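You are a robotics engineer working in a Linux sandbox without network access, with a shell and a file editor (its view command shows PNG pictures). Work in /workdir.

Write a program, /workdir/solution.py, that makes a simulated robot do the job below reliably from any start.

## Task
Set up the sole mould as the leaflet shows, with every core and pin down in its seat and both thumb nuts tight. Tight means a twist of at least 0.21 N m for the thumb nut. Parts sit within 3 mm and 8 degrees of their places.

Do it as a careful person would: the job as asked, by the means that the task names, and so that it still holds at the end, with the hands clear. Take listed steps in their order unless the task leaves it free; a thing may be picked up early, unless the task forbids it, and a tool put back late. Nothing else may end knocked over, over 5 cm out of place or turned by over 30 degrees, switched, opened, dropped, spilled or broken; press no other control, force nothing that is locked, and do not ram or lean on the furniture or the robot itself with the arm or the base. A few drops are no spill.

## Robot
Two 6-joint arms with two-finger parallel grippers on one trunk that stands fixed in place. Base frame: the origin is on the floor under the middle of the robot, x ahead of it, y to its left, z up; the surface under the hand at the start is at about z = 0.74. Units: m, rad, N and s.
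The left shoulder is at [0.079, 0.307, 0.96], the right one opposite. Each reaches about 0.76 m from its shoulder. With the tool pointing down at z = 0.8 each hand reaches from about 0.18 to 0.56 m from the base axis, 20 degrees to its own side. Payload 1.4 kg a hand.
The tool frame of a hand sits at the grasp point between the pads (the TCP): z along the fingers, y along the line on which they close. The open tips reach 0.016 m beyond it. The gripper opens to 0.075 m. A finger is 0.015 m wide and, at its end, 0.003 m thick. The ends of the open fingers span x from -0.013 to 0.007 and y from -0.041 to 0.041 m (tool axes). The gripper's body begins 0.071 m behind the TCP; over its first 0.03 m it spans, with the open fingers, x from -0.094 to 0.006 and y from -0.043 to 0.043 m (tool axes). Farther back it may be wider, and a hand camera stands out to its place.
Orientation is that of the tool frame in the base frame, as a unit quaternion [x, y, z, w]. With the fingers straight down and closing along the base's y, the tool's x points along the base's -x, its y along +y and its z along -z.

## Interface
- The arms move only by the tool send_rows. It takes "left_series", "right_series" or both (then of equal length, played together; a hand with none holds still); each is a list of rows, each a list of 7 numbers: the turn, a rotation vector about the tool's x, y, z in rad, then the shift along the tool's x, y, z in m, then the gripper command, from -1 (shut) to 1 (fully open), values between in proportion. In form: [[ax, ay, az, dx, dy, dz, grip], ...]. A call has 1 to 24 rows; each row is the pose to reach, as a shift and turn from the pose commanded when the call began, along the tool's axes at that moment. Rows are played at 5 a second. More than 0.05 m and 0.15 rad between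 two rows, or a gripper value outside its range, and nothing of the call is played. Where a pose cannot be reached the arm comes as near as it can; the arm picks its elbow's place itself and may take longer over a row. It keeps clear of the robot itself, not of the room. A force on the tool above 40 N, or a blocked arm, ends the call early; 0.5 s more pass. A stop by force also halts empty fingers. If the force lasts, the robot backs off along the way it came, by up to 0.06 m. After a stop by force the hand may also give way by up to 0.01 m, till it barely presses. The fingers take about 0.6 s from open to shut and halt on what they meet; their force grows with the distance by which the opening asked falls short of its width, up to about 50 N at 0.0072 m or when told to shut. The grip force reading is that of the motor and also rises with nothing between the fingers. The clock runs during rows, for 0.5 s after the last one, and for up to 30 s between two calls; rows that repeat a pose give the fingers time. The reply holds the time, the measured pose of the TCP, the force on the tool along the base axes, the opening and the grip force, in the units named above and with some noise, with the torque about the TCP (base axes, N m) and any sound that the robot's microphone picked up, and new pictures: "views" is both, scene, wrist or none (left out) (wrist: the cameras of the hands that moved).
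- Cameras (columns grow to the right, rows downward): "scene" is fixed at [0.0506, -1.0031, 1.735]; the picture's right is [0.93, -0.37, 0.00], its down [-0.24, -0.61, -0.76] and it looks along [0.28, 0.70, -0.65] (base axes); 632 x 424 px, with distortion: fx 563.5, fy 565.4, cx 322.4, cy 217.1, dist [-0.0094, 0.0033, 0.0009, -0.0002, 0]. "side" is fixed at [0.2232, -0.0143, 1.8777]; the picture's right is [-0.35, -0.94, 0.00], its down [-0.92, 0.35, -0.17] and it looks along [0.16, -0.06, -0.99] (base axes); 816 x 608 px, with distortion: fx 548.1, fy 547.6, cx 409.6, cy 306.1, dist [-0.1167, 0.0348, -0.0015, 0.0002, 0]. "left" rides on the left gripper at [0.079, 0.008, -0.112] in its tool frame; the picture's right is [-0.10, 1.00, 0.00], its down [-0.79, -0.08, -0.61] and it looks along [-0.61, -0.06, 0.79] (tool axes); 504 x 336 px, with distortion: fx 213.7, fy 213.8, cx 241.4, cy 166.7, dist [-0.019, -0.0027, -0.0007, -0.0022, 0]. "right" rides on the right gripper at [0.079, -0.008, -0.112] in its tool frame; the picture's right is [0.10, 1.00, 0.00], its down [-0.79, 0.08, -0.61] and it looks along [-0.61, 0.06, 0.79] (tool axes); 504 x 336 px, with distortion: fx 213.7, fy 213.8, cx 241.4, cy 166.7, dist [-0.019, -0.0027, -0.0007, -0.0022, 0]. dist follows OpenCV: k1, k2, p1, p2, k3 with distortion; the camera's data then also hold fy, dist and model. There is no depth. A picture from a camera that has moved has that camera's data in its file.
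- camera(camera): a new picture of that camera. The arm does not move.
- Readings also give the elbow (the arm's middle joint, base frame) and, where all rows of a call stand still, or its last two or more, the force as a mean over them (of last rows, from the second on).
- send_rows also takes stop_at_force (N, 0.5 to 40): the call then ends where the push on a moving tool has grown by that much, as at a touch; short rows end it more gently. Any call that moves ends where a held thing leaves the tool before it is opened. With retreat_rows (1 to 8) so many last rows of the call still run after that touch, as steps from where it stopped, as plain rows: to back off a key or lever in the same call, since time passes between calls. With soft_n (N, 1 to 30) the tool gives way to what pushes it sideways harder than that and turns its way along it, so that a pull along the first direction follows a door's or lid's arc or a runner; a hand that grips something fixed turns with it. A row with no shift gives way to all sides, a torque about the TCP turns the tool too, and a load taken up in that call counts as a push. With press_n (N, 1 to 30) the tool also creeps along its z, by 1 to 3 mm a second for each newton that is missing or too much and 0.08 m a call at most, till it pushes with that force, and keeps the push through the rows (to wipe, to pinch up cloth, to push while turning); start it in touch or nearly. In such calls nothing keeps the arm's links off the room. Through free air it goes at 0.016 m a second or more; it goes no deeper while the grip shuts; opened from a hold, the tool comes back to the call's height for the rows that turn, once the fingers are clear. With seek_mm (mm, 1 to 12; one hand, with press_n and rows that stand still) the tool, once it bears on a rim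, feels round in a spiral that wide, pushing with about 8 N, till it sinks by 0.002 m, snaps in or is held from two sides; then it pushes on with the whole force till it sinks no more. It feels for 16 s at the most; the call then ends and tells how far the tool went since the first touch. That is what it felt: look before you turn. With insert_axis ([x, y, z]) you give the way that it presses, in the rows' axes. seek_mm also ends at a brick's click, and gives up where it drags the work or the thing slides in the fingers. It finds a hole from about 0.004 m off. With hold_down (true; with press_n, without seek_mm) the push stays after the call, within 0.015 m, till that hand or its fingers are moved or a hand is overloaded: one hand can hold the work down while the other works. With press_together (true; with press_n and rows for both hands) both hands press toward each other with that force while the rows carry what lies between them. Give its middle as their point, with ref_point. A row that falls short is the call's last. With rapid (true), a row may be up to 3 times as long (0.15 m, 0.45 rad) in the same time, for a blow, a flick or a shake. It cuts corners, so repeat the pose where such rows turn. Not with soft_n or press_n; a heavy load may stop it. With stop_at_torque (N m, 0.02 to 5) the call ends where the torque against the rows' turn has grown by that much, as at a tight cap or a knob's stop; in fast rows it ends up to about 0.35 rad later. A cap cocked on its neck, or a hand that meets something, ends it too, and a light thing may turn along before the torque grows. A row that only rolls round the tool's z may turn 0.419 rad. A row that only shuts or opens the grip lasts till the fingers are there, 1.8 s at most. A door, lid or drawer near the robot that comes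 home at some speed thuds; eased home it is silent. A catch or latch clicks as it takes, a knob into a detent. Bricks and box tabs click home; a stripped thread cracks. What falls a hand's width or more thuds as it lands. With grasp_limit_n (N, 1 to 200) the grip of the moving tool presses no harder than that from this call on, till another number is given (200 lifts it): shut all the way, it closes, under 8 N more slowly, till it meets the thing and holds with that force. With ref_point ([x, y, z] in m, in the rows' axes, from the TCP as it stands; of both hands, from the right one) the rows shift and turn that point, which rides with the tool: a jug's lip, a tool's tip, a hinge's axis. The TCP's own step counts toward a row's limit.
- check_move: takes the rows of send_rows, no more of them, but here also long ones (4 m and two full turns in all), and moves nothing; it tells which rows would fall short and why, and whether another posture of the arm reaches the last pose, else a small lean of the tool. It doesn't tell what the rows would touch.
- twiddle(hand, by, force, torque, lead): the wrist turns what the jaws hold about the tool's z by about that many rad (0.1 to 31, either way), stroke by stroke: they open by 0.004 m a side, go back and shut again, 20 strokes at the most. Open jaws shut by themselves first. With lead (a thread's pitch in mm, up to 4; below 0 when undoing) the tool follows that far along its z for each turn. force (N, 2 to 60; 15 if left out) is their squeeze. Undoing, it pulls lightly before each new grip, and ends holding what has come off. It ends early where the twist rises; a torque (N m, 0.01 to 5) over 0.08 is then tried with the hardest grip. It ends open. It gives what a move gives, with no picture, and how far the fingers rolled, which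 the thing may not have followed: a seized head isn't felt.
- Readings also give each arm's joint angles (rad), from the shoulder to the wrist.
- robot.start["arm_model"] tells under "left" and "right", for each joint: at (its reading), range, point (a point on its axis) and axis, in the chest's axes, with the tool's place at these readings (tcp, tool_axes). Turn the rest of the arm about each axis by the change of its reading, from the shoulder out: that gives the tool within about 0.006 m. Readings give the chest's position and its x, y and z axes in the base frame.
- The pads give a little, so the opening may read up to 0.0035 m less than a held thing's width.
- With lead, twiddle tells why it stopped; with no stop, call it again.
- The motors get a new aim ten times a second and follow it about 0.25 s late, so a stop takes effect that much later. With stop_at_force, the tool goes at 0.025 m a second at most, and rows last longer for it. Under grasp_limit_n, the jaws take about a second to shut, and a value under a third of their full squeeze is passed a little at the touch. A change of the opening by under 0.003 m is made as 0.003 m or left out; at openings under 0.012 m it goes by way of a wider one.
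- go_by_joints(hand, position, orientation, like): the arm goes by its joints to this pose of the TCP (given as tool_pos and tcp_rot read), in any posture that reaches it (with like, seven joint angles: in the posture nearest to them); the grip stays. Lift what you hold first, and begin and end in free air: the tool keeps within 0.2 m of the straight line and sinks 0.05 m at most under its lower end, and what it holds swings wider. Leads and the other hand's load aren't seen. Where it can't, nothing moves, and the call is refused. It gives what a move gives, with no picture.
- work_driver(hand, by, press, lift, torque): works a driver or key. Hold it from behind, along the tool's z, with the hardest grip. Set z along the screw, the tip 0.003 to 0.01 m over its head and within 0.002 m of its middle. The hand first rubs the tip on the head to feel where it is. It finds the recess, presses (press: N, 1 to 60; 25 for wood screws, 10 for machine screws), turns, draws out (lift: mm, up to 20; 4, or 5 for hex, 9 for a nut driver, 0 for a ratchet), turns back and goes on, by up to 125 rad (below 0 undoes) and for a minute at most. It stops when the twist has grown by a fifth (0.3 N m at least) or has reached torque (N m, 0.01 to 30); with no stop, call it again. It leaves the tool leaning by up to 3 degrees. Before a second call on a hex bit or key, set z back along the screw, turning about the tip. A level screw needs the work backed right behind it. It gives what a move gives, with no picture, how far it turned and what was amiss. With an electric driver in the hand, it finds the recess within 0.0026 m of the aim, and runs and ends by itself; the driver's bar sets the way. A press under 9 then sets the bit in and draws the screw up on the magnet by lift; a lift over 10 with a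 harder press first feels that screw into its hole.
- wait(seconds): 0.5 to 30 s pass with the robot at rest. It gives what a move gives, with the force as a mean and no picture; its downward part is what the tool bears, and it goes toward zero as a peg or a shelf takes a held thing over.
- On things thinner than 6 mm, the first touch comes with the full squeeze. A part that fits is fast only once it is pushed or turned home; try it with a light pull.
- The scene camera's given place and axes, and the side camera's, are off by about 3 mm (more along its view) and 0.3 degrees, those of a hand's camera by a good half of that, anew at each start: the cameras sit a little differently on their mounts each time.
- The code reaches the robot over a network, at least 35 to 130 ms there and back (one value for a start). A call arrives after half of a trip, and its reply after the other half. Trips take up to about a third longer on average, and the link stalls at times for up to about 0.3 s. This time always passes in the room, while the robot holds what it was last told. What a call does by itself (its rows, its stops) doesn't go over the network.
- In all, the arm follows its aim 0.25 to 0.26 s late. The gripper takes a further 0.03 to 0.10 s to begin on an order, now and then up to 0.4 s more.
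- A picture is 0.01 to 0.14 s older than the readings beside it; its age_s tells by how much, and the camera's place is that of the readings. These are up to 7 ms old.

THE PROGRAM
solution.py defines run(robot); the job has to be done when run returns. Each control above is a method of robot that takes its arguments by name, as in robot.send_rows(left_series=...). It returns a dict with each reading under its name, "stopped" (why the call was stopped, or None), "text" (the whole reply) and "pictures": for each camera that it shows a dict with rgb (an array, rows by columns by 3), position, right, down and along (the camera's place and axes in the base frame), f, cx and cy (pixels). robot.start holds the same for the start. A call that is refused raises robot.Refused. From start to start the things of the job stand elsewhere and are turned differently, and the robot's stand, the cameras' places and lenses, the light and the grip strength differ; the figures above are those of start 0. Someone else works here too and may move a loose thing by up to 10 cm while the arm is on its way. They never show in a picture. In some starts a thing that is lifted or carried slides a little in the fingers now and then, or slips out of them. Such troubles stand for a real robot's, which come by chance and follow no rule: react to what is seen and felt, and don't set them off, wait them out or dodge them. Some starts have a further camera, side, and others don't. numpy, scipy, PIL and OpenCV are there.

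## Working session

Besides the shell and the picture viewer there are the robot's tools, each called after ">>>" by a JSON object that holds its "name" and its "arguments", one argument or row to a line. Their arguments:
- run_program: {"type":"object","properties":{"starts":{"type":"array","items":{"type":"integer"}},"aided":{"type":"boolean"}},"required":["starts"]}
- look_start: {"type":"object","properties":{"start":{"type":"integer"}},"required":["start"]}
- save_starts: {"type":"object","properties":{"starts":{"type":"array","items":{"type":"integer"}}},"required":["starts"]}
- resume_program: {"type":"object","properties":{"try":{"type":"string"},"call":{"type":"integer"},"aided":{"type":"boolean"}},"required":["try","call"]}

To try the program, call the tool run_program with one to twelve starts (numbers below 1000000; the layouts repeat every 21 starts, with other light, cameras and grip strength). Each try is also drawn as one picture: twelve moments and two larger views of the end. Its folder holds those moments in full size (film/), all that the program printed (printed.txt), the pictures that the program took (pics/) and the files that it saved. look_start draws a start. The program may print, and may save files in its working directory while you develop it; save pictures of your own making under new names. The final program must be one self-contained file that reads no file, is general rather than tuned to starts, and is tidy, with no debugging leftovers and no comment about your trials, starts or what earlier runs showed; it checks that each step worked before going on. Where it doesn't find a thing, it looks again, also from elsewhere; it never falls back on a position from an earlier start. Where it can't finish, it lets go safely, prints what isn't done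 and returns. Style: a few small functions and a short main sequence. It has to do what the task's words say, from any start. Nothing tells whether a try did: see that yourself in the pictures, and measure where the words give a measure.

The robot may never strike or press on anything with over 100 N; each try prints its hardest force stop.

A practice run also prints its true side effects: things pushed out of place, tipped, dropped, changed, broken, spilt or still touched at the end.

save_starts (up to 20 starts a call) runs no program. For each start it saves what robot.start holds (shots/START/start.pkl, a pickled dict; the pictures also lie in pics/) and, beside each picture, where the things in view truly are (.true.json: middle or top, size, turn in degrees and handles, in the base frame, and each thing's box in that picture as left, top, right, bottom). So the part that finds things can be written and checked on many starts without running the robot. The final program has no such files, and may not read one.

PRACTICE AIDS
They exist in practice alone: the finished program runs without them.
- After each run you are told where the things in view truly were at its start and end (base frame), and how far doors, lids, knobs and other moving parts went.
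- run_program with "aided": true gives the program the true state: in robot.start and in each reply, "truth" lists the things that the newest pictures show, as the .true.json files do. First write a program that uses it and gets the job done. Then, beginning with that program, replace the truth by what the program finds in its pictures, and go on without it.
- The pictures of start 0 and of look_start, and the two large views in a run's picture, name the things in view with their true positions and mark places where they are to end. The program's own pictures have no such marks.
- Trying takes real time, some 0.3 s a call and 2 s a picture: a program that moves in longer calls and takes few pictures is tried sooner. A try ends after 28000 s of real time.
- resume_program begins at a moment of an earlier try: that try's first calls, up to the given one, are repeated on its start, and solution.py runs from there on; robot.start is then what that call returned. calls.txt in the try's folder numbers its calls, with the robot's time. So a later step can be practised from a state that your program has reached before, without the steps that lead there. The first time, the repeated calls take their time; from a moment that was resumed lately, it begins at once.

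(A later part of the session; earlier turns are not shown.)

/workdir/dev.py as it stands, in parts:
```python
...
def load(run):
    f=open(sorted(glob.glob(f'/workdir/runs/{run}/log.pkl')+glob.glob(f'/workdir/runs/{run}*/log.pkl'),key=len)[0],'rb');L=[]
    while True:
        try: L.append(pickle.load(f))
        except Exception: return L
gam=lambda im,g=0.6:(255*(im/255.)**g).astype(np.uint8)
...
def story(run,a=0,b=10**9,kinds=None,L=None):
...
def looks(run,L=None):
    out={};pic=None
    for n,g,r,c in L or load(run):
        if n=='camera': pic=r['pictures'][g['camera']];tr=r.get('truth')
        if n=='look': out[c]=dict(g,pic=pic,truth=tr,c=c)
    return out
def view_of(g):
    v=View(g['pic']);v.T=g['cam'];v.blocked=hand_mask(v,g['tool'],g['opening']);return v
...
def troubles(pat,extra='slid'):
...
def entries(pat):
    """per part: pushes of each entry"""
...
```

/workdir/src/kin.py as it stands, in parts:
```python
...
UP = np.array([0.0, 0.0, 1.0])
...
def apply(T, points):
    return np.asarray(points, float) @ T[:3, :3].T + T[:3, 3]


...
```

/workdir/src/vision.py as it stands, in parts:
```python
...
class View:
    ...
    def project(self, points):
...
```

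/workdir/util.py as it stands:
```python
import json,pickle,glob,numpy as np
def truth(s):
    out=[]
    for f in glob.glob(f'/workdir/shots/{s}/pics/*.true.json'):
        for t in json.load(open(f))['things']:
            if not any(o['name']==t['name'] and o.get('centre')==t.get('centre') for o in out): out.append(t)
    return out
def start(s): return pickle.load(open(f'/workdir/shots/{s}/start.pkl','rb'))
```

>>> {"name": "run_program", "arguments": {
  "starts": [18,20,21,23,24,25,26,27,28,30,34,35],
  "aided": true
}}

```text
start 18: the program ran to its end; ended at 1058 s after 691 calls; force stops 0; side effects: none; picture: runs/017_start18/film.png
truly, at the start (base frame, m): heel core middle [0.359, 0.178, 0.75], turned -124.0 degrees; left toe core middle [0.557, 0.376, 0.749], turned -81.0 degrees; size stamp middle [0.42, -0.386, 0.761], turned -105.0 degrees; strap pin middle [0.463, -0.397, 0.761], turned -105.0 degrees; strap pin middle [0.453, -0.436, 0.761], turned -105.0 degrees; left mould ring middle [0.594, 0.176, 0.749], turned -89.0 degrees; heel core middle [0.395, 0.271, 0.75], turned -70.0 degrees; right toe core middle [0.555, 0.284, 0.749], turned -103.0 degrees; size stamp middle [0.41, -0.425, 0.761], turned -105.0 degrees; strap pin middle [0.501, -0.407, 0.761], turned -105.0 degrees; strap pin middle [0.491, -0.446, 0.761], turned -105.0 degrees; right mould ring middle [0.598, -0.268, 0.749], turned -94.0 degrees; sprue bush middle [0.537, -0.437, 0.76], turned -105.0 degrees; thumb nut middle [0.7, 0.278, 0.747], turned -60.0 degrees; thumb nut middle [0.641, 0.306, 0.747], turned -73.0 degrees; pin rack middle [0.475, -0.421, 0.75], turned -105.0 degrees
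truly, at the end (base frame, m): heel core middle [0.525, 0.019, 0.776], turned -90.0 degrees; left toe core middle [0.632, 0.019, 0.775], turned -90.0 degrees; size stamp middle [0.561, 0.019, 0.773], turned -89.0 degrees; strap pin middle [0.587, -0.001, 0.773], turned -90.0 degrees; strap pin middle [0.587, 0.039, 0.773], turned -89.0 degrees; left mould ring middle [0.577, 0.02, 0.781], turned -90.0 degrees; heel core middle [0.525, -0.118, 0.776], turned -90.0 degrees; right toe core middle [0.632, -0.119, 0.775], turned -90.0 degrees; size stamp middle [0.561, -0.119, 0.773], turned -90.0 degrees; strap pin middle [0.587, -0.139, 0.773], turned -90.0 degrees; strap pin middle [0.587, -0.099, 0.773], turned -90.0 degrees; right mould ring middle [0.577, -0.118, 0.781], turned -90.0 degrees; sprue bush middle [0.555, -0.05, 0.772], turned -90.0 degrees; thumb nut middle [0.477, -0.119, 0.791], turned -133.0 degrees; thumb nut middle [0.477, 0.019, 0.791], turned -131.0 degrees; pin rack middle [0.476, -0.423, 0.75], turned -105.0 degrees
The mould is set up.

start 20: the program ran to its end; ended at 902 s after 454 calls; force stops 0; side effects: none; picture: runs/017_start20/film.png
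truly, at the start (base frame, m): heel core middle [0.427, 0.275, 0.75], turned -72.0 degrees; left toe core middle [0.579, 0.414, 0.749], turned -97.0 degrees; size stamp middle [0.477, -0.43, 0.761], turned -101.0 degrees; strap pin middle [0.52, -0.438, 0.761], turned -101.0 degrees; strap pin middle [0.513, -0.477, 0.761], turned -101.0 degrees; left mould ring middle [0.55, 0.176, 0.749], turned -87.0 degrees; heel core middle [0.434, 0.384, 0.75], turned -58.0 degrees; right toe core middle [0.559, 0.329, 0.749], turned -96.0 degrees; size stamp middle [0.47, -0.469, 0.761], turned -101.0 degrees; strap pin middle [0.56, -0.446, 0.761], turned -101.0 degrees; strap pin middle [0.552, -0.485, 0.761], turned -101.0 degrees; right mould ring middle [0.502, -0.27, 0.749], turned -63.0 degrees; sprue bush middle [0.597, -0.474, 0.76], turned -101.0 degrees; thumb nut middle [0.721, 0.243, 0.747], turned -92.0 degrees; thumb nut middle [0.638, 0.331, 0.747], turned -55.0 degrees; pin rack middle [0.534, -0.461, 0.75], turned -101.0 degrees
truly, at the end (base frame, m): heel core middle [0.524, 0.019, 0.776], turned -90.0 degrees; left toe core middle [0.632, 0.019, 0.775], turned -90.0 degrees; size stamp middle [0.561, 0.019, 0.773], turned -88.0 degrees; strap pin middle [0.587, -0.001, 0.773], turned -88.0 degrees; strap pin middle [0.587, 0.039, 0.773], turned -91.0 degrees; left mould ring middle [0.55, 0.176, 0.749], turned -87.0 degrees; heel core middle [0.524, -0.119, 0.776], turned -90.0 degrees; right toe core middle [0.632, -0.119, 0.775], turned -90.0 degrees; size stamp middle [0.561, -0.119, 0.773], turned -88.0 degrees; strap pin middle [0.587, -0.139, 0.773], turned -88.0 degrees; strap pin middle [0.587, -0.099, 0.773], turned -91.0 degrees; right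 mould ring middle [0.502, -0.27, 0.749], turned -63.0 degrees; sprue bush middle [0.355, -0.001, 0.753], turned -133.0 degrees; thumb nut middle [0.721, 0.243, 0.747], turned -92.0 degrees; thumb nut middle [0.638, 0.331, 0.747], turned -55.0 degrees; pin rack middle [0.534, -0.463, 0.75], turned -102.0 degrees
Stopped at the sprue bush: it is nowhere to be seen. Not done: sprue bush, left ring, right ring, left thumb nut, right thumb nut.

start 21: the program ran to its end; ended at 1058 s after 718 calls; force stops 0; side effects: none; picture: runs/017_start21/film.png
truly, at the start (base frame, m): heel core middle [0.394, 0.298, 0.75], turned -113.0 degrees; left toe core middle [0.573, 0.394, 0.749], turned -110.0 degrees; size stamp middle [0.51, -0.391, 0.761], turned -115.0 degrees; strap pin middle [0.55, -0.409, 0.761], turned -115.0 degrees; strap pin middle [0.533, -0.445, 0.761], turned -115.0 degrees; left mould ring middle [0.469, 0.168, 0.749], turned -100.0 degrees; heel core middle [0.461, 0.294, 0.75], turned -86.0 degrees; right toe core middle [0.563, 0.312, 0.749], turned -101.0 degrees; size stamp middle [0.493, -0.427, 0.761], turned -115.0 degrees; strap pin middle [0.586, -0.426, 0.761], turned -115.0 degrees; strap pin middle [0.569, -0.462, 0.761], turned -115.0 degrees; right mould ring middle [0.558, -0.253, 0.749], turned -97.0 degrees; sprue bush middle [0.616, -0.462, 0.76], turned -115.0 degrees; thumb nut middle [0.66, 0.232, 0.747], turned -95.0 degrees; thumb nut middle [0.783, 0.235, 0.747], turned -55.0 degrees; pin rack middle [0.558, -0.435, 0.75], turned -115.0 degrees
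truly, at the end (base frame, m): heel core middle [0.524, 0.019, 0.776], turned -91.0 degrees; left toe core middle [0.632, 0.019, 0.775], turned -90.0 degrees; size stamp middle [0.561, 0.019, 0.773], turned -87.0 degrees; strap pin middle [0.587, -0.001, 0.773], turned -90.0 degrees; strap pin middle [0.587, 0.039, 0.773], turned -88.0 degrees; left mould ring middle [0.577, 0.02, 0.781], turned -90.0 degrees; heel core middle [0.525, -0.119, 0.776], turned -89.0 degrees; right toe core middle [0.632, -0.119, 0.775], turned -91.0 degrees; size stamp middle [0.561, -0.119, 0.773], turned -89.0 degrees; strap pin middle [0.587, -0.139, 0.773], turned -91.0 degrees; strap pin middle [0.587, -0.099, 0.773], turned -87.0 degrees; right mould ring middle [0.577, -0.118, 0.781], turned -90.0 degrees; sprue bush middle [0.555, -0.05, 0.772], turned -88.0 degrees; thumb nut middle [0.477, 0.019, 0.791], turned -132.0 degrees; thumb nut middle [0.477, -0.119, 0.791], turned -115.0 degrees; pin rack middle [0.558, -0.433, 0.75], turned -116.0 degrees
The mould is set up.

start 23: the program ran to its end; ended at 1076 s after 740 calls; force stops 1, the hardest at 40 N; side effects: none; picture: runs/017_start23/film.png
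truly, at the start (base frame, m): heel core middle [0.424, 0.265, 0.75], turned -90.0 degrees; left toe core middle [0.579, 0.392, 0.749], turned -57.0 degrees; size stamp middle [0.402, -0.382, 0.761], turned -99.0 degrees; strap pin middle [0.445, -0.389, 0.761], turned -99.0 degrees; strap pin middle [0.439, -0.429, 0.761], turned -99.0 degrees; left mould ring middle [0.581, 0.153, 0.749], turned -93.0 degrees; heel core middle [0.441, 0.355, 0.75], turned -55.0 degrees; right toe core middle [0.585, 0.273, 0.749], turned -90.0 degrees; size stamp middle [0.395, -0.422, 0.761], turned -99.0 degrees; strap pin middle [0.484, -0.396, 0.761], turned -99.0 degrees; strap pin middle [0.478, -0.435, 0.761], turned -99.0 degrees; right mould ring middle [0.491, -0.256, 0.749], turned -90.0 degrees; sprue bush middle [0.523, -0.423, 0.76], turned -99.0 degrees; thumb nut middle [0.72, 0.307, 0.747], turned -90.0 degrees; thumb nut middle [0.712, 0.382, 0.747], turned -98.0 degrees; pin rack middle [0.46, -0.412, 0.75], turned -99.0 degrees
truly, at the end (base frame, m): heel core middle [0.525, 0.019, 0.776], turned -91.0 degrees; left toe core middle [0.632, 0.019, 0.775], turned -90.0 degrees; size stamp middle [0.561, 0.019, 0.773], turned -90.0 degrees; strap pin middle [0.587, -0.001, 0.773], turned -90.0 degrees; strap pin middle [0.587, 0.039, 0.773], turned -90.0 degrees; left mould ring middle [0.577, 0.02, 0.781], turned -90.0 degrees; heel core middle [0.524, -0.119, 0.776], turned -90.0 degrees; right toe core middle [0.632, -0.119, 0.775], turned -90.0 degrees; size stamp middle [0.561, -0.119, 0.773], turned -90.0 degrees; strap pin middle [0.587, -0.139, 0.773], turned -88.0 degrees; strap pin middle [0.587, -0.099, 0.773], turned -89.0 degrees; right mould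 ring middle [0.577, -0.118, 0.781], turned -90.0 degrees; sprue bush middle [0.555, -0.05, 0.772], turned -92.0 degrees; thumb nut middle [0.477, -0.119, 0.791], turned -176.0 degrees; thumb nut middle [0.477, 0.019, 0.791], turned -164.0 degrees; pin rack middle [0.462, -0.415, 0.75], turned -99.0 degrees
The mould is set up.

start 24: the program ran to its end; ended at 1271 s after 841 calls; force stops 3, the hardest at 40 N; side effects: none; picture: runs/017_start24/film.png
truly, at the start (base frame, m): heel core middle [0.497, 0.26, 0.75], turned -123.0 degrees; left toe core middle [0.556, 0.39, 0.749], turned -95.0 degrees; size stamp middle [0.415, -0.412, 0.761], turned -98.0 degrees; strap pin middle [0.459, -0.419, 0.761], turned -98.0 degrees; strap pin middle [0.453, -0.458, 0.761], turned -98.0 degrees; left mould ring middle [0.603, 0.145, 0.749], turned -82.0 degrees; heel core middle [0.374, 0.372, 0.75], turned -66.0 degrees; right toe core middle [0.581, 0.278, 0.749], turned -77.0 degrees; size stamp middle [0.41, -0.452, 0.761], turned -98.0 degrees; strap pin middle [0.498, -0.425, 0.761], turned -98.0 degrees; strap pin middle [0.493, -0.464, 0.761], turned -98.0 degrees; right mould ring middle [0.602, -0.271, 0.749], turned -107.0 degrees; sprue bush middle [0.537, -0.45, 0.76], turned -98.0 degrees; thumb nut middle [0.744, 0.285, 0.747], turned -113.0 degrees; thumb nut middle [0.76, 0.34, 0.747], turned -69.0 degrees; pin rack middle [0.474, -0.441, 0.75], turned -98.0 degrees
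truly, at the end (base frame, m): heel core middle [0.525, 0.019, 0.776], turned -90.0 degrees; left toe core middle [0.633, 0.019, 0.775], turned -90.0 degrees; size stamp middle [0.561, 0.019, 0.773], turned -88.0 degrees; strap pin middle [0.587, -0.001, 0.773], turned -89.0 degrees; strap pin middle [0.587, 0.039, 0.773], turned -89.0 degrees; left mould ring middle [0.577, 0.02, 0.781], turned -90.0 degrees; heel core middle [0.525, -0.119, 0.776], turned -91.0 degrees; right toe core middle [0.632, -0.119, 0.775], turned -90.0 degrees; size stamp middle [0.561, -0.119, 0.773], turned -91.0 degrees; strap pin middle [0.587, -0.139, 0.773], turned -90.0 degrees; strap pin middle [0.587, -0.099, 0.773], turned -91.0 degrees; right mould ring middle [0.577, -0.118, 0.781], turned -90.0 degrees; sprue bush middle [0.555, -0.05, 0.772], turned -90.0 degrees; thumb nut middle [0.477, 0.019, 0.791], turned 121.0 degrees; thumb nut middle [0.477, -0.119, 0.791], turned -149.0 degrees; pin rack middle [0.475, -0.435, 0.75], turned -99.0 degrees
The mould is set up.

start 25: the program ran to its end; ended at 1040 s after 731 calls; force stops 0; side effects: none; picture: runs/017_start25/film.png
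truly, at the start (base frame, m): heel core middle [0.493, 0.278, 0.75], turned -101.0 degrees; left toe core middle [0.571, 0.377, 0.749], turned -99.0 degrees; size stamp middle [0.471, -0.449, 0.761], turned -69.0 degrees; strap pin middle [0.512, -0.433, 0.761], turned -69.0 degrees; strap pin middle [0.527, -0.471, 0.761], turned -69.0 degrees; left mould ring middle [0.506, 0.169, 0.749], turned -98.0 degrees; heel core middle [0.387, 0.287, 0.75], turned -49.0 degrees; right toe core middle [0.575, 0.292, 0.749], turned -114.0 degrees; size stamp middle [0.485, -0.486, 0.761], turned -69.0 degrees; strap pin middle [0.55, -0.419, 0.761], turned -69.0 degrees; strap pin middle [0.564, -0.456, 0.761], turned -69.0 degrees; right mould ring middle [0.658, -0.293, 0.749], turned -85.0 degrees; sprue bush middle [0.596, -0.423, 0.76], turned -69.0 degrees; thumb nut middle [0.669, 0.255, 0.747], turned -81.0 degrees; thumb nut middle [0.67, 0.333, 0.747], turned -71.0 degrees; pin rack middle [0.536, -0.446, 0.75], turned -69.0 degrees
truly, at the end (base frame, m): heel core middle [0.524, -0.119, 0.776], turned -89.0 degrees; left toe core middle [0.633, 0.019, 0.775], turned -90.0 degrees; size stamp middle [0.561, 0.019, 0.773], turned -89.0 degrees; strap pin middle [0.587, 0.039, 0.773], turned -91.0 degrees; strap pin middle [0.587, -0.001, 0.773], turned -90.0 degrees; left mould ring middle [0.578, 0.019, 0.781], turned -90.0 degrees; heel core middle [0.524, 0.019, 0.776], turned -91.0 degrees; right toe core middle [0.633, -0.119, 0.776], turned -90.0 degrees; size stamp middle [0.561, -0.119, 0.773], turned -88.0 degrees; strap pin middle [0.587, -0.099, 0.773], turned -90.0 degrees; strap pin middle [0.587, -0.139, 0.773], turned -90.0 degrees; right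 mould ring middle [0.577, -0.118, 0.781], turned -90.0 degrees; sprue bush middle [0.555, -0.05, 0.772], turned -29.0 degrees; thumb nut middle [0.477, 0.019, 0.791], turned -138.0 degrees; thumb nut middle [0.477, -0.119, 0.791], turned -133.0 degrees; pin rack middle [0.535, -0.444, 0.75], turned -69.0 degrees
The mould is set up.

start 26: the program ran to its end; ended at 1212 s after 787 calls; force stops 0; side effects: none; picture: runs/017_start26/film.png
truly, at the start (base frame, m): heel core middle [0.369, 0.263, 0.75], turned -112.0 degrees; left toe core middle [0.572, 0.406, 0.749], turned -108.0 degrees; size stamp middle [0.377, -0.418, 0.761], turned -67.0 degrees; strap pin middle [0.418, -0.401, 0.761], turned -67.0 degrees; strap pin middle [0.433, -0.438, 0.761], turned -67.0 degrees; left mould ring middle [0.609, 0.151, 0.749], turned -78.0 degrees; heel core middle [0.406, 0.374, 0.75], turned -95.0 degrees; right toe core middle [0.548, 0.317, 0.749], turned -98.0 degrees; size stamp middle [0.393, -0.454, 0.761], turned -67.0 degrees; strap pin middle [0.455, -0.385, 0.761], turned -67.0 degrees; strap pin middle [0.47, -0.422, 0.761], turned -67.0 degrees; right mould ring middle [0.602, -0.269, 0.749], turned -88.0 degrees; sprue bush middle [0.501, -0.387, 0.76], turned -67.0 degrees; thumb nut middle [0.698, 0.296, 0.747], turned -65.0 degrees; thumb nut middle [0.772, 0.367, 0.747], turned -117.0 degrees; pin rack middle [0.442, -0.412, 0.75], turned -67.0 degrees
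truly, at the end (base frame, m): heel core middle [0.525, 0.019, 0.776], turned -91.0 degrees; left toe core middle [0.632, 0.019, 0.775], turned -89.0 degrees; size stamp middle [0.561, 0.019, 0.773], turned 91.0 degrees; strap pin middle [0.587, 0.039, 0.773], turned -90.0 degrees; strap pin middle [0.587, -0.001, 0.773], turned -89.0 degrees; left mould ring middle [0.577, 0.02, 0.781], turned -90.0 degrees; heel core middle [0.525, -0.119, 0.776], turned 89.0 degrees; right toe core middle [0.633, -0.119, 0.776], turned -90.0 degrees; size stamp middle [0.561, -0.119, 0.773], turned -88.0 degrees; strap pin middle [0.587, -0.099, 0.773], turned -88.0 degrees; strap pin middle [0.587, -0.139, 0.773], turned -89.0 degrees; right mould ring middle [0.577, -0.119, 0.781], turned -90.0 degrees; sprue bush middle [0.555, -0.05, 0.772], turned -91.0 degrees; thumb nut middle [0.477, 0.019, 0.791], turned -134.0 degrees; thumb nut middle [0.477, -0.119, 0.791], turned 177.0 degrees; pin rack middle [0.442, -0.413, 0.75], turned -67.0 degrees
The mould is set up.

start 27: the program ran to its end; ended at 1099 s after 776 calls; force stops 0; side effects: none; picture: runs/017_start27/film.png
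truly, at the start (base frame, m): heel core middle [0.41, 0.268, 0.75], turned -99.0 degrees; left toe core middle [0.574, 0.384, 0.749], turned -88.0 degrees; size stamp middle [0.496, -0.457, 0.761], turned -63.0 degrees; strap pin middle [0.535, -0.436, 0.761], turned -63.0 degrees; strap pin middle [0.553, -0.472, 0.761], turned -63.0 degrees; left mould ring middle [0.526, 0.177, 0.749], turned -90.0 degrees; heel core middle [0.459, 0.367, 0.75], turned -43.0 degrees; right toe core middle [0.575, 0.305, 0.749], turned -109.0 degrees; size stamp middle [0.514, -0.492, 0.761], turned -63.0 degrees; strap pin middle [0.571, -0.418, 0.761], turned -63.0 degrees; strap pin middle [0.589, -0.454, 0.761], turned -63.0 degrees; right mould ring middle [0.46, -0.266, 0.749], turned -112.0 degrees; sprue bush middle [0.617, -0.417, 0.76], turned -63.0 degrees; thumb nut middle [0.692, 0.298, 0.747], turned -83.0 degrees; thumb nut middle [0.663, 0.397, 0.747], turned -81.0 degrees; pin rack middle [0.56, -0.446, 0.75], turned -63.0 degrees
truly, at the end (base frame, m): heel core middle [0.524, 0.019, 0.776], turned -90.0 degrees; left toe core middle [0.632, 0.019, 0.775], turned -90.0 degrees; size stamp middle [0.561, 0.019, 0.773], turned -90.0 degrees; strap pin middle [0.587, 0.039, 0.773], turned -94.0 degrees; strap pin middle [0.587, -0.001, 0.773], turned -15.0 degrees; left mould ring middle [0.577, 0.02, 0.781], turned -90.0 degrees; heel core middle [0.525, -0.119, 0.776], turned -90.0 degrees; right toe core middle [0.632, -0.119, 0.775], turned -90.0 degrees; size stamp middle [0.561, -0.119, 0.773], turned -90.0 degrees; strap pin middle [0.587, -0.099, 0.773], turned -35.0 degrees; strap pin middle [0.587, -0.139, 0.773], turned -30.0 degrees; right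 mould ring middle [0.578, -0.119, 0.781], turned -90.0 degrees; sprue bush middle [0.555, -0.05, 0.772], turned -13.0 degrees; thumb nut middle [0.477, -0.119, 0.791], turned -153.0 degrees; thumb nut middle [0.477, 0.019, 0.791], turned -136.0 degrees; pin rack middle [0.563, -0.443, 0.75], turned -63.0 degrees
The mould is set up.

start 28: the program ran to its end; ended at 1009 s after 676 calls; force stops 0; side effects: none; picture: runs/017_start28/film.png
truly, at the start (base frame, m): heel core middle [0.398, 0.151, 0.75], turned -95.0 degrees; left toe core middle [0.555, 0.397, 0.749], turned -80.0 degrees; size stamp middle [0.495, -0.471, 0.761], turned -61.0 degrees; strap pin middle [0.533, -0.45, 0.761], turned -61.0 degrees; strap pin middle [0.553, -0.485, 0.761], turned -61.0 degrees; left mould ring middle [0.571, 0.147, 0.749], turned -93.0 degrees; heel core middle [0.418, 0.312, 0.75], turned -39.0 degrees; right toe core middle [0.559, 0.303, 0.749], turned -102.0 degrees; size stamp middle [0.514, -0.506, 0.761], turned -61.0 degrees; strap pin middle [0.568, -0.43, 0.761], turned -61.0 degrees; strap pin middle [0.588, -0.465, 0.761], turned -61.0 degrees; right mould ring middle [0.48, -0.3, 0.749], turned -95.0 degrees; sprue bush middle [0.615, -0.427, 0.76], turned -61.0 degrees; thumb nut middle [0.73, 0.307, 0.747], turned -91.0 degrees; thumb nut middle [0.678, 0.371, 0.747], turned -103.0 degrees; pin rack middle [0.559, -0.459, 0.75], turned -61.0 degrees
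truly, at the end (base frame, m): heel core middle [0.525, -0.119, 0.776], turned -90.0 degrees; left toe core middle [0.632, 0.019, 0.775], turned -90.0 degrees; size stamp middle [0.561, 0.019, 0.773], turned -87.0 degrees; strap pin middle [0.587, 0.039, 0.773], turned 15.0 degrees; strap pin middle [0.587, -0.001, 0.773], turned -15.0 degrees; left mould ring middle [0.577, 0.02, 0.781], turned -90.0 degrees; heel core middle [0.525, 0.019, 0.776], turned -90.0 degrees; right toe core middle [0.632, -0.119, 0.775], turned -90.0 degrees; size stamp middle [0.561, -0.119, 0.773], turned -89.0 degrees; strap pin middle [0.587, -0.099, 0.773], turned -29.0 degrees; strap pin middle [0.587, -0.139, 0.773], turned -28.0 degrees; right mould ring middle [0.577, -0.118, 0.781], turned -90.0 degrees; sprue bush middle [0.555, -0.05, 0.772], turned -14.0 degrees; thumb nut middle [0.477, -0.119, 0.791], turned -158.0 degrees; thumb nut middle [0.477, 0.019, 0.791], turned -162.0 degrees; pin rack middle [0.558, -0.46, 0.75], turned -61.0 degrees
The mould is set up.

start 30: the program ran to its end; ended at 1043 s after 711 calls; force stops 0; side effects: none; picture: runs/017_start30/film.png
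truly, at the start (base frame, m): heel core middle [0.394, 0.195, 0.75], turned -105.0 degrees; left toe core middle [0.564, 0.373, 0.749], turned -85.0 degrees; size stamp middle [0.48, -0.396, 0.761], turned -117.0 degrees; strap pin middle [0.519, -0.416, 0.761], turned -117.0 degrees; strap pin middle [0.501, -0.452, 0.761], turned -117.0 degrees; left mould ring middle [0.587, 0.167, 0.749], turned -80.0 degrees; heel core middle [0.36, 0.267, 0.75], turned -71.0 degrees; right toe core middle [0.577, 0.289, 0.749], turned -100.0 degrees; size stamp middle [0.462, -0.432, 0.761], turned -117.0 degrees; strap pin middle [0.555, -0.434, 0.761], turned -117.0 degrees; strap pin middle [0.537, -0.47, 0.761], turned -117.0 degrees; right mould ring middle [0.524, -0.296, 0.749], turned -94.0 degrees; sprue bush middle [0.584, -0.47, 0.76], turned -117.0 degrees; thumb nut middle [0.752, 0.255, 0.747], turned -67.0 degrees; thumb nut middle [0.703, 0.334, 0.747], turned -122.0 degrees; pin rack middle [0.526, -0.442, 0.75], turned -117.0 degrees
truly, at the end (base frame, m): heel core middle [0.525, -0.119, 0.776], turned -90.0 degrees; left toe core middle [0.632, 0.019, 0.775], turned -90.0 degrees; size stamp middle [0.561, 0.019, 0.773], turned -90.0 degrees; strap pin middle [0.587, -0.001, 0.773], turned -89.0 degrees; strap pin middle [0.587, 0.039, 0.773], turned -90.0 degrees; left mould ring middle [0.577, 0.02, 0.781], turned -90.0 degrees; heel core middle [0.524, 0.019, 0.776], turned -89.0 degrees; right toe core middle [0.632, -0.119, 0.775], turned -90.0 degrees; size stamp middle [0.561, -0.119, 0.773], turned -89.0 degrees; strap pin middle [0.587, -0.139, 0.773], turned -89.0 degrees; strap pin middle [0.587, -0.099, 0.773], turned -88.0 degrees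; right mould ring middle [0.577, -0.118, 0.781], turned -90.0 degrees; sprue bush middle [0.555, -0.05, 0.772], turned -90.0 degrees; thumb nut middle [0.477, -0.119, 0.791], turned -130.0 degrees; thumb nut middle [0.477, 0.019, 0.791], turned -167.0 degrees; pin rack middle [0.527, -0.441, 0.75], turned -117.0 degrees
The mould is set up.

start 34: the program ran to its end; ended at 1143 s after 783 calls; force stops 0; side effects: none; picture: runs/017_start34/film.png
truly, at the start (base frame, m): heel core middle [0.409, 0.25, 0.75], turned -98.0 degrees; left toe core middle [0.582, 0.392, 0.749], turned -69.0 degrees; size stamp middle [0.448, -0.43, 0.761], turned -68.0 degrees; strap pin middle [0.489, -0.413, 0.761], turned -68.0 degrees; strap pin middle [0.504, -0.45, 0.761], turned -68.0 degrees; left mould ring middle [0.571, 0.166, 0.749], turned -96.0 degrees; heel core middle [0.445, 0.32, 0.75], turned -58.0 degrees; right toe core middle [0.575, 0.29, 0.749], turned -72.0 degrees; size stamp middle [0.463, -0.467, 0.761], turned -68.0 degrees; strap pin middle [0.526, -0.398, 0.761], turned -68.0 degrees; strap pin middle [0.541, -0.435, 0.761], turned -68.0 degrees; right mould ring middle [0.578, -0.279, 0.749], turned -90.0 degrees; sprue bush middle [0.573, -0.401, 0.76], turned -68.0 degrees; thumb nut middle [0.655, 0.266, 0.747], turned -119.0 degrees; thumb nut middle [0.735, 0.316, 0.747], turned -70.0 degrees; pin rack middle [0.513, -0.425, 0.75], turned -68.0 degrees
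truly, at the end (base frame, m): heel core middle [0.524, 0.019, 0.776], turned -90.0 degrees; left toe core middle [0.632, 0.02, 0.775], turned -89.0 degrees; size stamp middle [0.561, 0.019, 0.773], turned -88.0 degrees; strap pin middle [0.587, 0.039, 0.773], turned -88.0 degrees; strap pin middle [0.587, -0.001, 0.773], turned -88.0 degrees; left mould ring middle [0.577, 0.02, 0.781], turned -90.0 degrees; heel core middle [0.525, -0.119, 0.776], turned -89.0 degrees; right toe core middle [0.633, -0.119, 0.775], turned -90.0 degrees; size stamp middle [0.561, -0.119, 0.773], turned -91.0 degrees; strap pin middle [0.587, -0.099, 0.773], turned -90.0 degrees; strap pin middle [0.587, -0.139, 0.773], turned -90.0 degrees; right mould ring middle [0.577, -0.118, 0.781], turned -90.0 degrees; sprue bush middle [0.555, -0.05, 0.772], turned -88.0 degrees; thumb nut middle [0.477, 0.019, 0.791], turned -170.0 degrees; thumb nut middle [0.477, -0.119, 0.791], turned -132.0 degrees; pin rack middle [0.514, -0.425, 0.75], turned -68.0 degrees
The mould is set up.

start 35: the program ran to its end; ended at 1104 s after 759 calls; force stops 1, the hardest at 40 N; side effects: none; picture: runs/017_start35/film.png
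truly, at the start (base frame, m): heel core middle [0.464, 0.275, 0.75], turned -86.0 degrees; left toe core middle [0.563, 0.401, 0.749], turned -94.0 degrees; size stamp middle [0.464, -0.416, 0.761], turned -94.0 degrees; strap pin middle [0.508, -0.419, 0.761], turned -94.0 degrees; strap pin middle [0.505, -0.459, 0.761], turned -94.0 degrees; left mould ring middle [0.554, 0.181, 0.749], turned -90.0 degrees; heel core middle [0.467, 0.405, 0.75], turned -77.0 degrees; right toe core middle [0.575, 0.284, 0.749], turned -103.0 degrees; size stamp middle [0.461, -0.456, 0.761], turned -94.0 degrees; strap pin middle [0.548, -0.422, 0.761], turned -94.0 degrees; strap pin middle [0.545, -0.462, 0.761], turned -94.0 degrees; right mould ring middle [0.467, -0.269, 0.749], turned -104.0 degrees; sprue bush middle [0.588, -0.445, 0.76], turned -94.0 degrees; thumb nut middle [0.773, 0.193, 0.747], turned -63.0 degrees; thumb nut middle [0.678, 0.317, 0.747], turned -111.0 degrees; pin rack middle [0.524, -0.44, 0.75], turned -94.0 degrees
truly, at the end (base frame, m): heel core middle [0.525, 0.019, 0.776], turned -90.0 degrees; left toe core middle [0.632, 0.019, 0.775], turned -91.0 degrees; size stamp middle [0.561, 0.019, 0.773], turned -92.0 degrees; strap pin middle [0.587, -0.001, 0.773], turned -91.0 degrees; strap pin middle [0.587, 0.039, 0.773], turned -93.0 degrees; left mould ring middle [0.578, 0.019, 0.781], turned -90.0 degrees; heel core middle [0.525, -0.118, 0.776], turned -90.0 degrees; right toe core middle [0.633, -0.119, 0.775], turned -90.0 degrees; size stamp middle [0.561, -0.119, 0.773], turned -88.0 degrees; strap pin middle [0.587, -0.139, 0.773], turned -91.0 degrees; strap pin middle [0.587, -0.099, 0.773], turned -90.0 degrees; right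 mould ring middle [0.577, -0.118, 0.781], turned -90.0 degrees; sprue bush middle [0.555, -0.05, 0.772], turned -89.0 degrees; thumb nut middle [0.477, -0.119, 0.791], turned -131.0 degrees; thumb nut middle [0.477, 0.019, 0.791], turned -164.0 degrees; pin rack middle [0.525, -0.442, 0.75], turned -93.0 degrees
The mould is set up.
```

```bash
cd /workdir; python3 - <<'E'
exec(open('dev.py').read())
troubles('017')
entries('017')
story('017_start26',kinds='plan trouble found sits slid')
E
```

```text
017_start18 | 54 heel: it is not where it was | 98 SLID left toe 0.00>0.76 [0 0 -2 33 27 -10] | 98 left toe: it has shifted in the finger
017_start20 | 334 bush: it slipped out of the finger | 346 bush: it is not where it was | 453 bush: it is nowhere to be seen
017_start21
017_start23
017_start24 | 139 SLID right toe 0.00>0.70 [-0 0 -2 12 2 7] | 399 nut: it is not where it was | 476 nut: it doesn't go into its seat
017_start25
017_start26 | 81 heel: it is not where it was | 101 heel: it slipped out of the finger | 175 SLID right toe 0.00>0.75 [-0 -0 -2 11 -7 6] | 219 stamp: it slipped out of the finger
017_start27 | 514 nut: the hand can't be lined up
017_start28
017_start30
017_start34
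017_start35
017_start18  he:(2)p he:(2)p to: to:(2)p to: to:(2)p st:(3)p st:(1)p st:(3)p st:(3)p st:(3)p st:(2)p bu:(1)p ri:(2)p ri:(4)p nu:(3)p nu:(3)p 691
017_start20  he:(2)p he: he:(2)p to:(3)p to: to:(2)pp st:(3)p st:(3)p st:(2)p st:(3)p st:(2)p st:(3)p bu: bu: 454
017_start21  he:(2)p he: he:(3)p to:(5)p to: to:(3)p st:(3)p st:(5)p st:(3)p st:(2)p st:(2)p st:(2)p bu:(2)p ri:(3)p ri:(3)p nu:(4)p nu:(2)p(2)p(3)p 718
017_start23  he:(3)p he: he:(1)p to:(2)p to: to:(3)p st:(3)p st:(1)p st:(1)p st:(6)p st:(2)p st:(5)p bu:(2)p ri:(2)p ri:(2)p nu:(2)p nu:(3)p 740
017_start24  he:(3)p he: he:(2)p to:(5)p to: to:(3)p st:(3)p st:(2)p st:(4)p st:(3)p st:(2)p st:(2)p bu:(1)p ri:(5)p ri:(1)p nu:(2)p(3)p(4)p(2)p(2)ppp nu:(2)p nu:(2)p 841
017_start25  he:(4)p he: he:(3)p to:(13)p to: to:(6)p st:(3)p st:(2)p st:(3)p st:(1)p st:(5)p st:(2)p bu:(3)p ri:(2)p ri:(4)p nu:(2)p nu:(5)p 731
017_start26  he:(5)p he: he: he:(4)p to:(2)p to: to:(3)p st: st: st:(3)p st:(2)p st:(3)p st:(2)p st:(2)p st:(2)p st:(1)p st:(1)p bu:(2)p ri:(4)p ri:(2)p nu:(3)p nu:(3)p 787
017_start27  he:(2)p he: he:(5)p to:(6)p to: to:(4)p st:(2)p st:(7)p st:(1)p st:(2)p st:(3)p st:(3)p bu:(3)p ri:(2)p ri:(3)p nu:(2)p nu:(3)p 776
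017_start28  he:(5)p he:(4)p to:(2)p to: to:(3)p st:(3)p st:(3)p st:(1)p st:(3)p st:(3)p st:(4)p bu:(4)p ri:(1)p ri:(4)p nu:(2)p nu:(3)p 676
017_start30  he:(2)p he:(1)p to:(4)p to: to:(3)p st:(1)p st:(3)p st:(1)p st:(2)p st:(3)p st:(6)p bu:(3)p ri:(3)p ri:(2)p nu:(3)p nu:(3)p(1)ppp(1)p 711
017_start34  he:(3)p he: he:(2)p to:(4)p to: to:(9)p st:(3)p st:(4)p st:(3)p st:(4)p st:(3)p st:(7)p bu:(8)p ri:(2)p ri:(4)p nu:(3)p nu:(2)p 783
017_start35  he:(4)p he: he:(5)p to:(14)pp to: to:(3)p st:(7)p st:(5)p st:(3)p st:(6)p st:(6)p st:(3)p bu:(3)p ri:(3)p ri:(3)p nu:(3)p nu:(1)p 759
27 plan left heel core left lean 25 head 90 cost 1.4 True
56 sits thing=left heel core share=0.875 gap=-0.000219
59 plan right heel core left lean 1 head 180 cost 1.7 False
76 plan right heel core right lean 7 head 180 cost 0.6 True
81 trouble thing=right heel core text=it is not where it was
88 found thing=right heel core T=[401.7 63.1 740.0] yaw -134 tilt 0.0 spot=None
88 plan right heel core right lean 10 head 180 cost 0.7 True
99 STOPPED stopped in row 8 (right hand): the held thing left the tool; the commanded pose is now the measured one
101 trouble thing=right heel core text=it slipped out of the fingers
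108 found thing=right heel core T=[370.6 92.7 740.0] yaw -59 tilt 0.0 spot=None
108 plan right heel core right lean 7 head 180 cost 0.7 True
138 sits thing=right heel core share=0.973 gap=-0.00124
138 plan left toe core left lean 42 head 52 cost 2.8 True
162 sits thing=left toe core share=0.795 gap=-0.000121
162 plan right toe core left lean 1 head 0 cost 3.0 False
175 slid thing=right toe core near=0 far=0.749 by=[-0.2 -0.1 -2.4 10.9 -6.7 5.7]
179 plan right toe core right lean 31 head 128 cost 1.9 True
205 sits thing=right toe core share=0.803 gap=8.93e-05
205 plan left size stamp right lean 31 head 105 cost 1.9 True
217 STOPPED stopped in row 9 (right hand): the held thing left the tool; the commanded pose is now the measured one
219 trouble thing=left size stamp text=it slipped out of the fingers
225 found thing=left size stamp T=[382.4 -335.3 748.2] yaw 129 tilt 90.0 spot=None
225 plan left size stamp right lean 89 head 270 cost 7.6 False
248 found thing=left size stamp T=[366.9 -7.5 748.2] yaw -136 tilt 90.0 spot=None
248 plan left size stamp right lean 53 head 270 cost 6.5 False
273 sits thing=left size stamp share=0.668 gap=0.0001
273 plan left size stamp right lean 1 head 135 cost 3.0 False
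296 sits thing=left size stamp share=0.925 gap=0.00061
296 plan left size stamp right lean 31 head 105 cost 1.9 True
321 sits thing=left size stamp share=0.786 gap=0.000207
321 plan right size stamp right lean 19 head 105 cost 1.0 True
344 sits thing=right size stamp share=0.934 gap=-0.000104
344 plan left strap pin of the left sole right lean 37 head 120 cost 2.4 True
367 sits thing=left strap pin of the left sole share=0.824 gap=3.61e-05
367 plan right strap pin of the left sole right lean 34 head 120 cost 2.0 True
390 sits thing=right strap pin of the left sole share=0.738 gap=-0.000438
390 plan left strap pin of the right sole right lean 25 head 105 cost 1.4 True
411 sits thing=left strap pin of the right sole share=0.563 gap=0.000183
411 plan right strap pin of the right sole right lean 22 head 105 cost 1.2 True
432 sits thing=right strap pin of the right sole share=0.755 gap=-0.00102
432 plan sprue bush right lean 22 head 120 cost 1.2 True
455 sits thing=sprue bush share=0.911 gap=-8.75e-05
459 plan left ring left lean 28 head 94 cost 1.6 True
487 sits thing=left ring share=0.92 gap=-4.42e-05
487 plan right ring right lean 16 head 86 cost 1.0 True
512 sits thing=right ring share=0.966 gap=-0.000149
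512 plan left thumb nut left lean 40 head 345 cost 2.6 True
539 sits thing=left thumb nut share=0.855 gap=0.00029
650 sits thing=left thumb nut share=0.797 gap=4.39e-05
660 plan right thumb nut left lean 34 head 345 cost 2.1 True
685 sits thing=right thumb nut share=0.823 gap=0.000495
786 sits thing=right thumb nut share=0.753 gap=-9.4e-05
```

View /workdir/runs/017_start26/film.png

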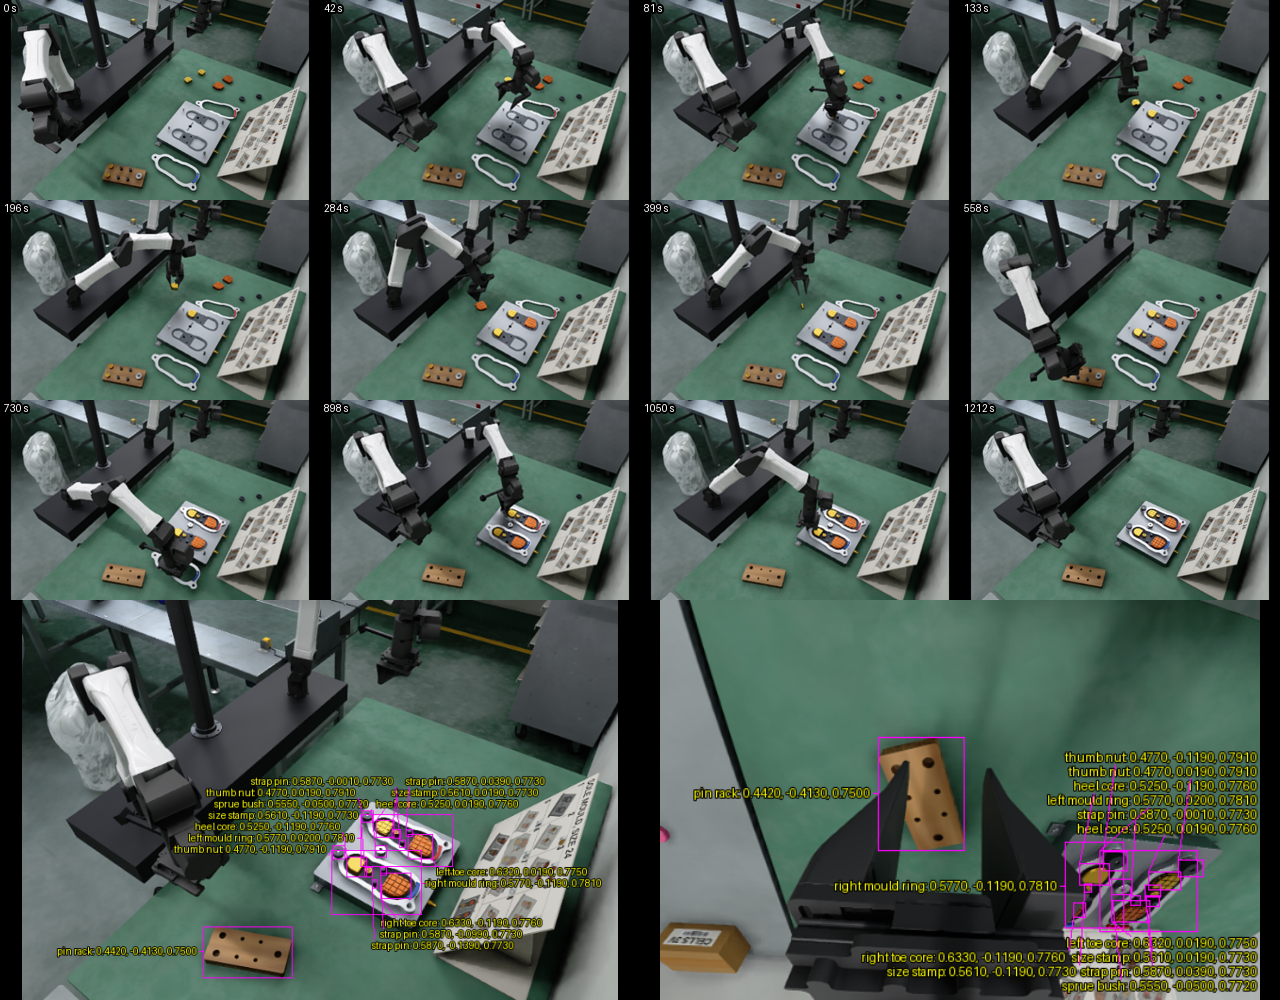

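```bash
cd /workdir; python3 - <<'E'
exec(open('dev.py').read())
L=load('017_start26');LK=looks('',L)
def crop(c,name,w=50,k=3,T=None):
    g=LK[c];v=view_of(g);T=g['things'][name] if T is None else T;u=v.project(apply(T,UP*0.015)).astype(int)
    im=cv2.copyMakeBorder(g['pic']['rgb'],w,w,w,w,0)[max(u[1],0):max(u[1],0)+2*w,max(u[0],0):max(u[0],0)+2*w]
    im=cv2.resize(gam(im,0.8),(300,300),interpolation=cv2.INTER_CUBIC);cv2.putText(im,str(c),(3,16),0,0.6,(255,255,0),2);return im
print([c for c in LK if 76<c<140 or 205<c<345])
for c in LK:
    if 76<c<140 or 205<c<345:
        n='heel' if c<200 else 'stamp'
        print(c,[(np.round(o['centre'],3).tolist(),o['yaw'],o['tilt']) for o in LK[c]['truth'] if n in o['name']])
E
```

```text
[79, 81, 84, 86, 88, 90, 92, 94, 96, 98, 104, 106, 108, 111, 113, 115, 117, 119, 121, 124, 126, 128, 130, 132, 135, 138, 207, 209, 211, 213, 215, 221, 223, 225, 227, 229, 231, 233, 235, 238, 244, 246, 248, 250, 252, 254, 256, 258, 261, 263, 265, 267, 270, 273, 275, 277, 279, 281, 283, 286, 288, 290, 293, 296, 298, 300, 302, 304, 306, 309, 311, 313, 315, 318, 321, 323, 325, 327, 329, 331, 334, 336, 338, 341, 344]
79 [([0.525, 0.019, 0.776], -91.0, 0), ([0.355, -0.002, 0.75], -150.0, 0)]
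81 [([0.525, 0.019, 0.776], -91.0, 0), ([0.405, 0.062, 0.75], -134.0, 0)]
84 [([0.525, 0.019, 0.776], -91.0, 0), ([0.405, 0.062, 0.75], -134.0, 0)]
86 [([0.525, 0.019, 0.776], -91.0, 0), ([0.405, 0.062, 0.75], -134.0, 0)]
88 [([0.525, 0.019, 0.776], -91.0, 0), ([0.405, 0.062, 0.75], -134.0, 0)]
90 [([0.525, 0.019, 0.776], -91.0, 0), ([0.405, 0.062, 0.75], -134.0, 0)]
92 [([0.525, 0.019, 0.776], -91.0, 0), ([0.405, 0.062, 0.75], -134.0, 0)]
94 [([0.525, 0.019, 0.776], -91.0, 0), ([0.405, 0.062, 0.75], -134.0, 0)]
96 [([0.525, 0.019, 0.776], -91.0, 0), ([0.405, 0.062, 0.751], -134.0, 0)]
98 [([0.525, 0.019, 0.776], -91.0, 0), ([0.406, 0.063, 0.772], -134.0, 0)]
104 [([0.525, 0.019, 0.776], -91.0, 0), ([0.374, 0.091, 0.75], 122.0, 180)]
106 [([0.525, 0.019, 0.776], -91.0, 0), ([0.374, 0.091, 0.75], 122.0, 180)]
108 [([0.525, 0.019, 0.776], -91.0, 0), ([0.374, 0.091, 0.75], 122.0, 180)]
111 [([0.525, 0.019, 0.776], -91.0, 0), ([0.374, 0.091, 0.75], 122.0, 180)]
113 [([0.525, 0.019, 0.776], -91.0, 0), ([0.374, 0.091, 0.75], 122.0, 180)]
115 [([0.525, 0.019, 0.776], -91.0, 0), ([0.374, 0.091, 0.75], 122.0, 180)]
117 [([0.525, 0.019, 0.776], -91.0, 0), ([0.374, 0.091, 0.75], 122.0, 180)]
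119 [([0.525, 0.019, 0.776], -91.0, 0), ([0.375, 0.091, 0.751], 122.0, 180)]
121 [([0.525, 0.019, 0.776], -91.0, 0), ([0.375, 0.092, 0.77], 122.0, 180)]
124 [([0.525, 0.019, 0.776], -91.0, 0), ([0.524, -0.12, 0.829], 90.0, 180)]
126 [([0.525, 0.019, 0.776], -91.0, 0), ([0.528, -0.118, 0.791], 90.0, 179)]
128 [([0.525, 0.019, 0.776], -91.0, 0), ([0.527, -0.118, 0.79], 89.0, 179)]
130 [([0.525, 0.019, 0.776], -91.0, 0), ([0.528, -0.118, 0.79], 90.0, 179)]
132 [([0.525, 0.019, 0.776], -91.0, 0), ([0.527, -0.118, 0.79], 89.0, 179)]
135 [([0.525, 0.019, 0.776], -91.0, 0), ([0.524, -0.119, 0.777], 89.0, 180)]
138 [([0.525, 0.019, 0.776], -91.0, 0), ([0.525, -0.119, 0.776], 89.0, 180)]
207 [([0.377, -0.418, 0.761], -67.0, 0), ([0.393, -0.454, 0.761], -67.0, 0)]
209 [([0.377, -0.418, 0.761], -67.0, 0), ([0.393, -0.454, 0.761], -67.0, 0)]
211 [([0.377, -0.418, 0.761], -67.0, 0), ([0.393, -0.454, 0.761], -67.0, 0)]
213 [([0.378, -0.418, 0.761], -67.0, 1), ([0.394, -0.455, 0.761], -67.0, 0)]
215 [([0.38, -0.419, 0.786], -67.0, 1), ([0.394, -0.455, 0.761], -67.0, 0)]
221 [([0.398, -0.327, 0.749], -51.0, 90), ([0.394, -0.455, 0.761], -67.0, 0)]
223 [([0.398, -0.327, 0.749], -51.0, 90), ([0.394, -0.455, 0.761], -67.0, 0)]
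225 [([0.398, -0.327, 0.749], -51.0, 90), ([0.394, -0.455, 0.761], -67.0, 0)]
227 [([0.398, -0.327, 0.749], -51.0, 90), ([0.394, -0.455, 0.761], -67.0, 0)]
229 [([0.398, -0.327, 0.749], -51.0, 90), ([0.394, -0.455, 0.761], -67.0, 0)]
231 [([0.398, -0.327, 0.749], -51.0, 90), ([0.394, -0.455, 0.761], -67.0, 0)]
233 [([0.399, -0.327, 0.749], -51.0, 90), ([0.394, -0.455, 0.761], -67.0, 0)]
235 [([0.4, -0.327, 0.772], -51.0, 90), ([0.394, -0.455, 0.761], -67.0, 0)]
238 [([0.354, -0.001, 0.839], 44.0, 89), ([0.394, -0.455, 0.761], -67.0, 0)]
244 [([0.36, 0.002, 0.749], 45.0, 90), ([0.394, -0.455, 0.761], -67.0, 0)]
246 [([0.36, 0.002, 0.749], 45.0, 90), ([0.394, -0.455, 0.761], -67.0, 0)]
248 [([0.36, 0.002, 0.749], 45.0, 90), ([0.394, -0.455, 0.761], -67.0, 0)]
250 [([0.36, 0.002, 0.749], 45.0, 90), ([0.394, -0.455, 0.761], -67.0, 0)]
252 [([0.36, 0.002, 0.749], 45.0, 90), ([0.394, -0.455, 0.761], -67.0, 0)]
254 [([0.36, 0.002, 0.749], 45.0, 90), ([0.394, -0.455, 0.761], -67.0, 0)]
256 [([0.361, 0.003, 0.749], 44.0, 90), ([0.394, -0.455, 0.761], -67.0, 0)]
258 [([0.361, 0.002, 0.771], 44.0, 90), ([0.394, -0.455, 0.761], -67.0, 0)]
261 [([0.38, -0.42, 0.835], -51.0, 1), ([0.394, -0.455, 0.761], -67.0, 0)]
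263 [([0.38, -0.419, 0.778], -51.0, 0), ([0.394, -0.455, 0.761], -67.0, 0)]
265 [([0.381, -0.42, 0.778], -50.0, 1), ([0.394, -0.455, 0.761], -67.0, 0)]
267 [([0.38, -0.42, 0.779], -51.0, 0), ([0.394, -0.455, 0.761], -67.0, 0)]
270 [([0.377, -0.417, 0.761], -51.0, 1), ([0.391, -0.453, 0.761], -68.0, 0)]
273 [([0.377, -0.417, 0.761], -51.0, 0), ([0.392, -0.454, 0.761], -68.0, 0)]
275 [([0.377, -0.417, 0.761], -51.0, 0), ([0.392, -0.454, 0.761], -68.0, 0)]
277 [([0.377, -0.417, 0.761], -51.0, 0), ([0.392, -0.454, 0.761], -68.0, 0)]
279 [([0.377, -0.417, 0.761], -51.0, 0), ([0.392, -0.454, 0.761], -68.0, 0)]
281 [([0.378, -0.417, 0.761], -51.0, 0), ([0.393, -0.454, 0.761], -68.0, 0)]
283 [([0.381, -0.418, 0.785], -51.0, 0), ([0.393, -0.454, 0.761], -68.0, 0)]
286 [([0.378, -0.418, 0.832], 114.0, 0), ([0.393, -0.454, 0.761], -68.0, 0)]
288 [([0.382, -0.419, 0.78], 114.0, 0), ([0.393, -0.454, 0.761], -68.0, 0)]
290 [([0.381, -0.418, 0.78], 113.0, 0), ([0.393, -0.454, 0.761], -68.0, 0)]
293 [([0.375, -0.417, 0.761], 113.0, 2), ([0.391, -0.454, 0.761], -68.0, 0)]
296 [([0.375, -0.417, 0.761], 113.0, 0), ([0.391, -0.454, 0.761], -68.0, 0)]
298 [([0.375, -0.417, 0.761], 113.0, 0), ([0.391, -0.454, 0.761], -68.0, 0)]
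300 [([0.375, -0.417, 0.761], 113.0, 0), ([0.391, -0.454, 0.761], -68.0, 0)]
302 [([0.375, -0.417, 0.761], 113.0, 0), ([0.391, -0.454, 0.761], -68.0, 0)]
304 [([0.376, -0.418, 0.761], 113.0, 0), ([0.391, -0.455, 0.761], -67.0, 0)]
306 [([0.378, -0.419, 0.786], 113.0, 0), ([0.391, -0.455, 0.761], -67.0, 0)]
309 [([0.561, 0.017, 0.832], 91.0, 1), ([0.391, -0.455, 0.761], -67.0, 0)]
311 [([0.56, 0.017, 0.789], 90.0, 1), ([0.391, -0.455, 0.761], -67.0, 0)]
313 [([0.562, 0.02, 0.79], 91.0, 1), ([0.391, -0.455, 0.761], -67.0, 0)]
315 [([0.561, 0.019, 0.79], 91.0, 1), ([0.391, -0.455, 0.761], -67.0, 0)]
318 [([0.561, 0.019, 0.773], 91.0, 1), ([0.391, -0.455, 0.761], -67.0, 0)]
321 [([0.561, 0.019, 0.773], 91.0, 0), ([0.391, -0.455, 0.761], -67.0, 0)]
323 [([0.561, 0.019, 0.773], 91.0, 0), ([0.391, -0.455, 0.761], -67.0, 0)]
325 [([0.561, 0.019, 0.773], 91.0, 0), ([0.391, -0.455, 0.761], -67.0, 0)]
327 [([0.561, 0.019, 0.773], 91.0, 0), ([0.391, -0.455, 0.761], -67.0, 0)]
329 [([0.561, 0.019, 0.773], 91.0, 0), ([0.392, -0.455, 0.761], -67.0, 0)]
331 [([0.561, 0.019, 0.773], 91.0, 0), ([0.393, -0.456, 0.785], -67.0, 0)]
334 [([0.561, 0.019, 0.773], 91.0, 0), ([0.56, -0.12, 0.833], -90.0, 0)]
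336 [([0.561, 0.019, 0.773], 91.0, 0), ([0.563, -0.119, 0.793], -90.0, 0)]
338 [([0.561, 0.019, 0.773], 91.0, 0), ([0.562, -0.118, 0.793], -88.0, 1)]
341 [([0.561, 0.019, 0.773], 91.0, 0), ([0.561, -0.119, 0.773], -88.0, 1)]
344 [([0.561, 0.019, 0.773], 91.0, 0), ([0.561, -0.119, 0.773], -88.0, 0)]
```

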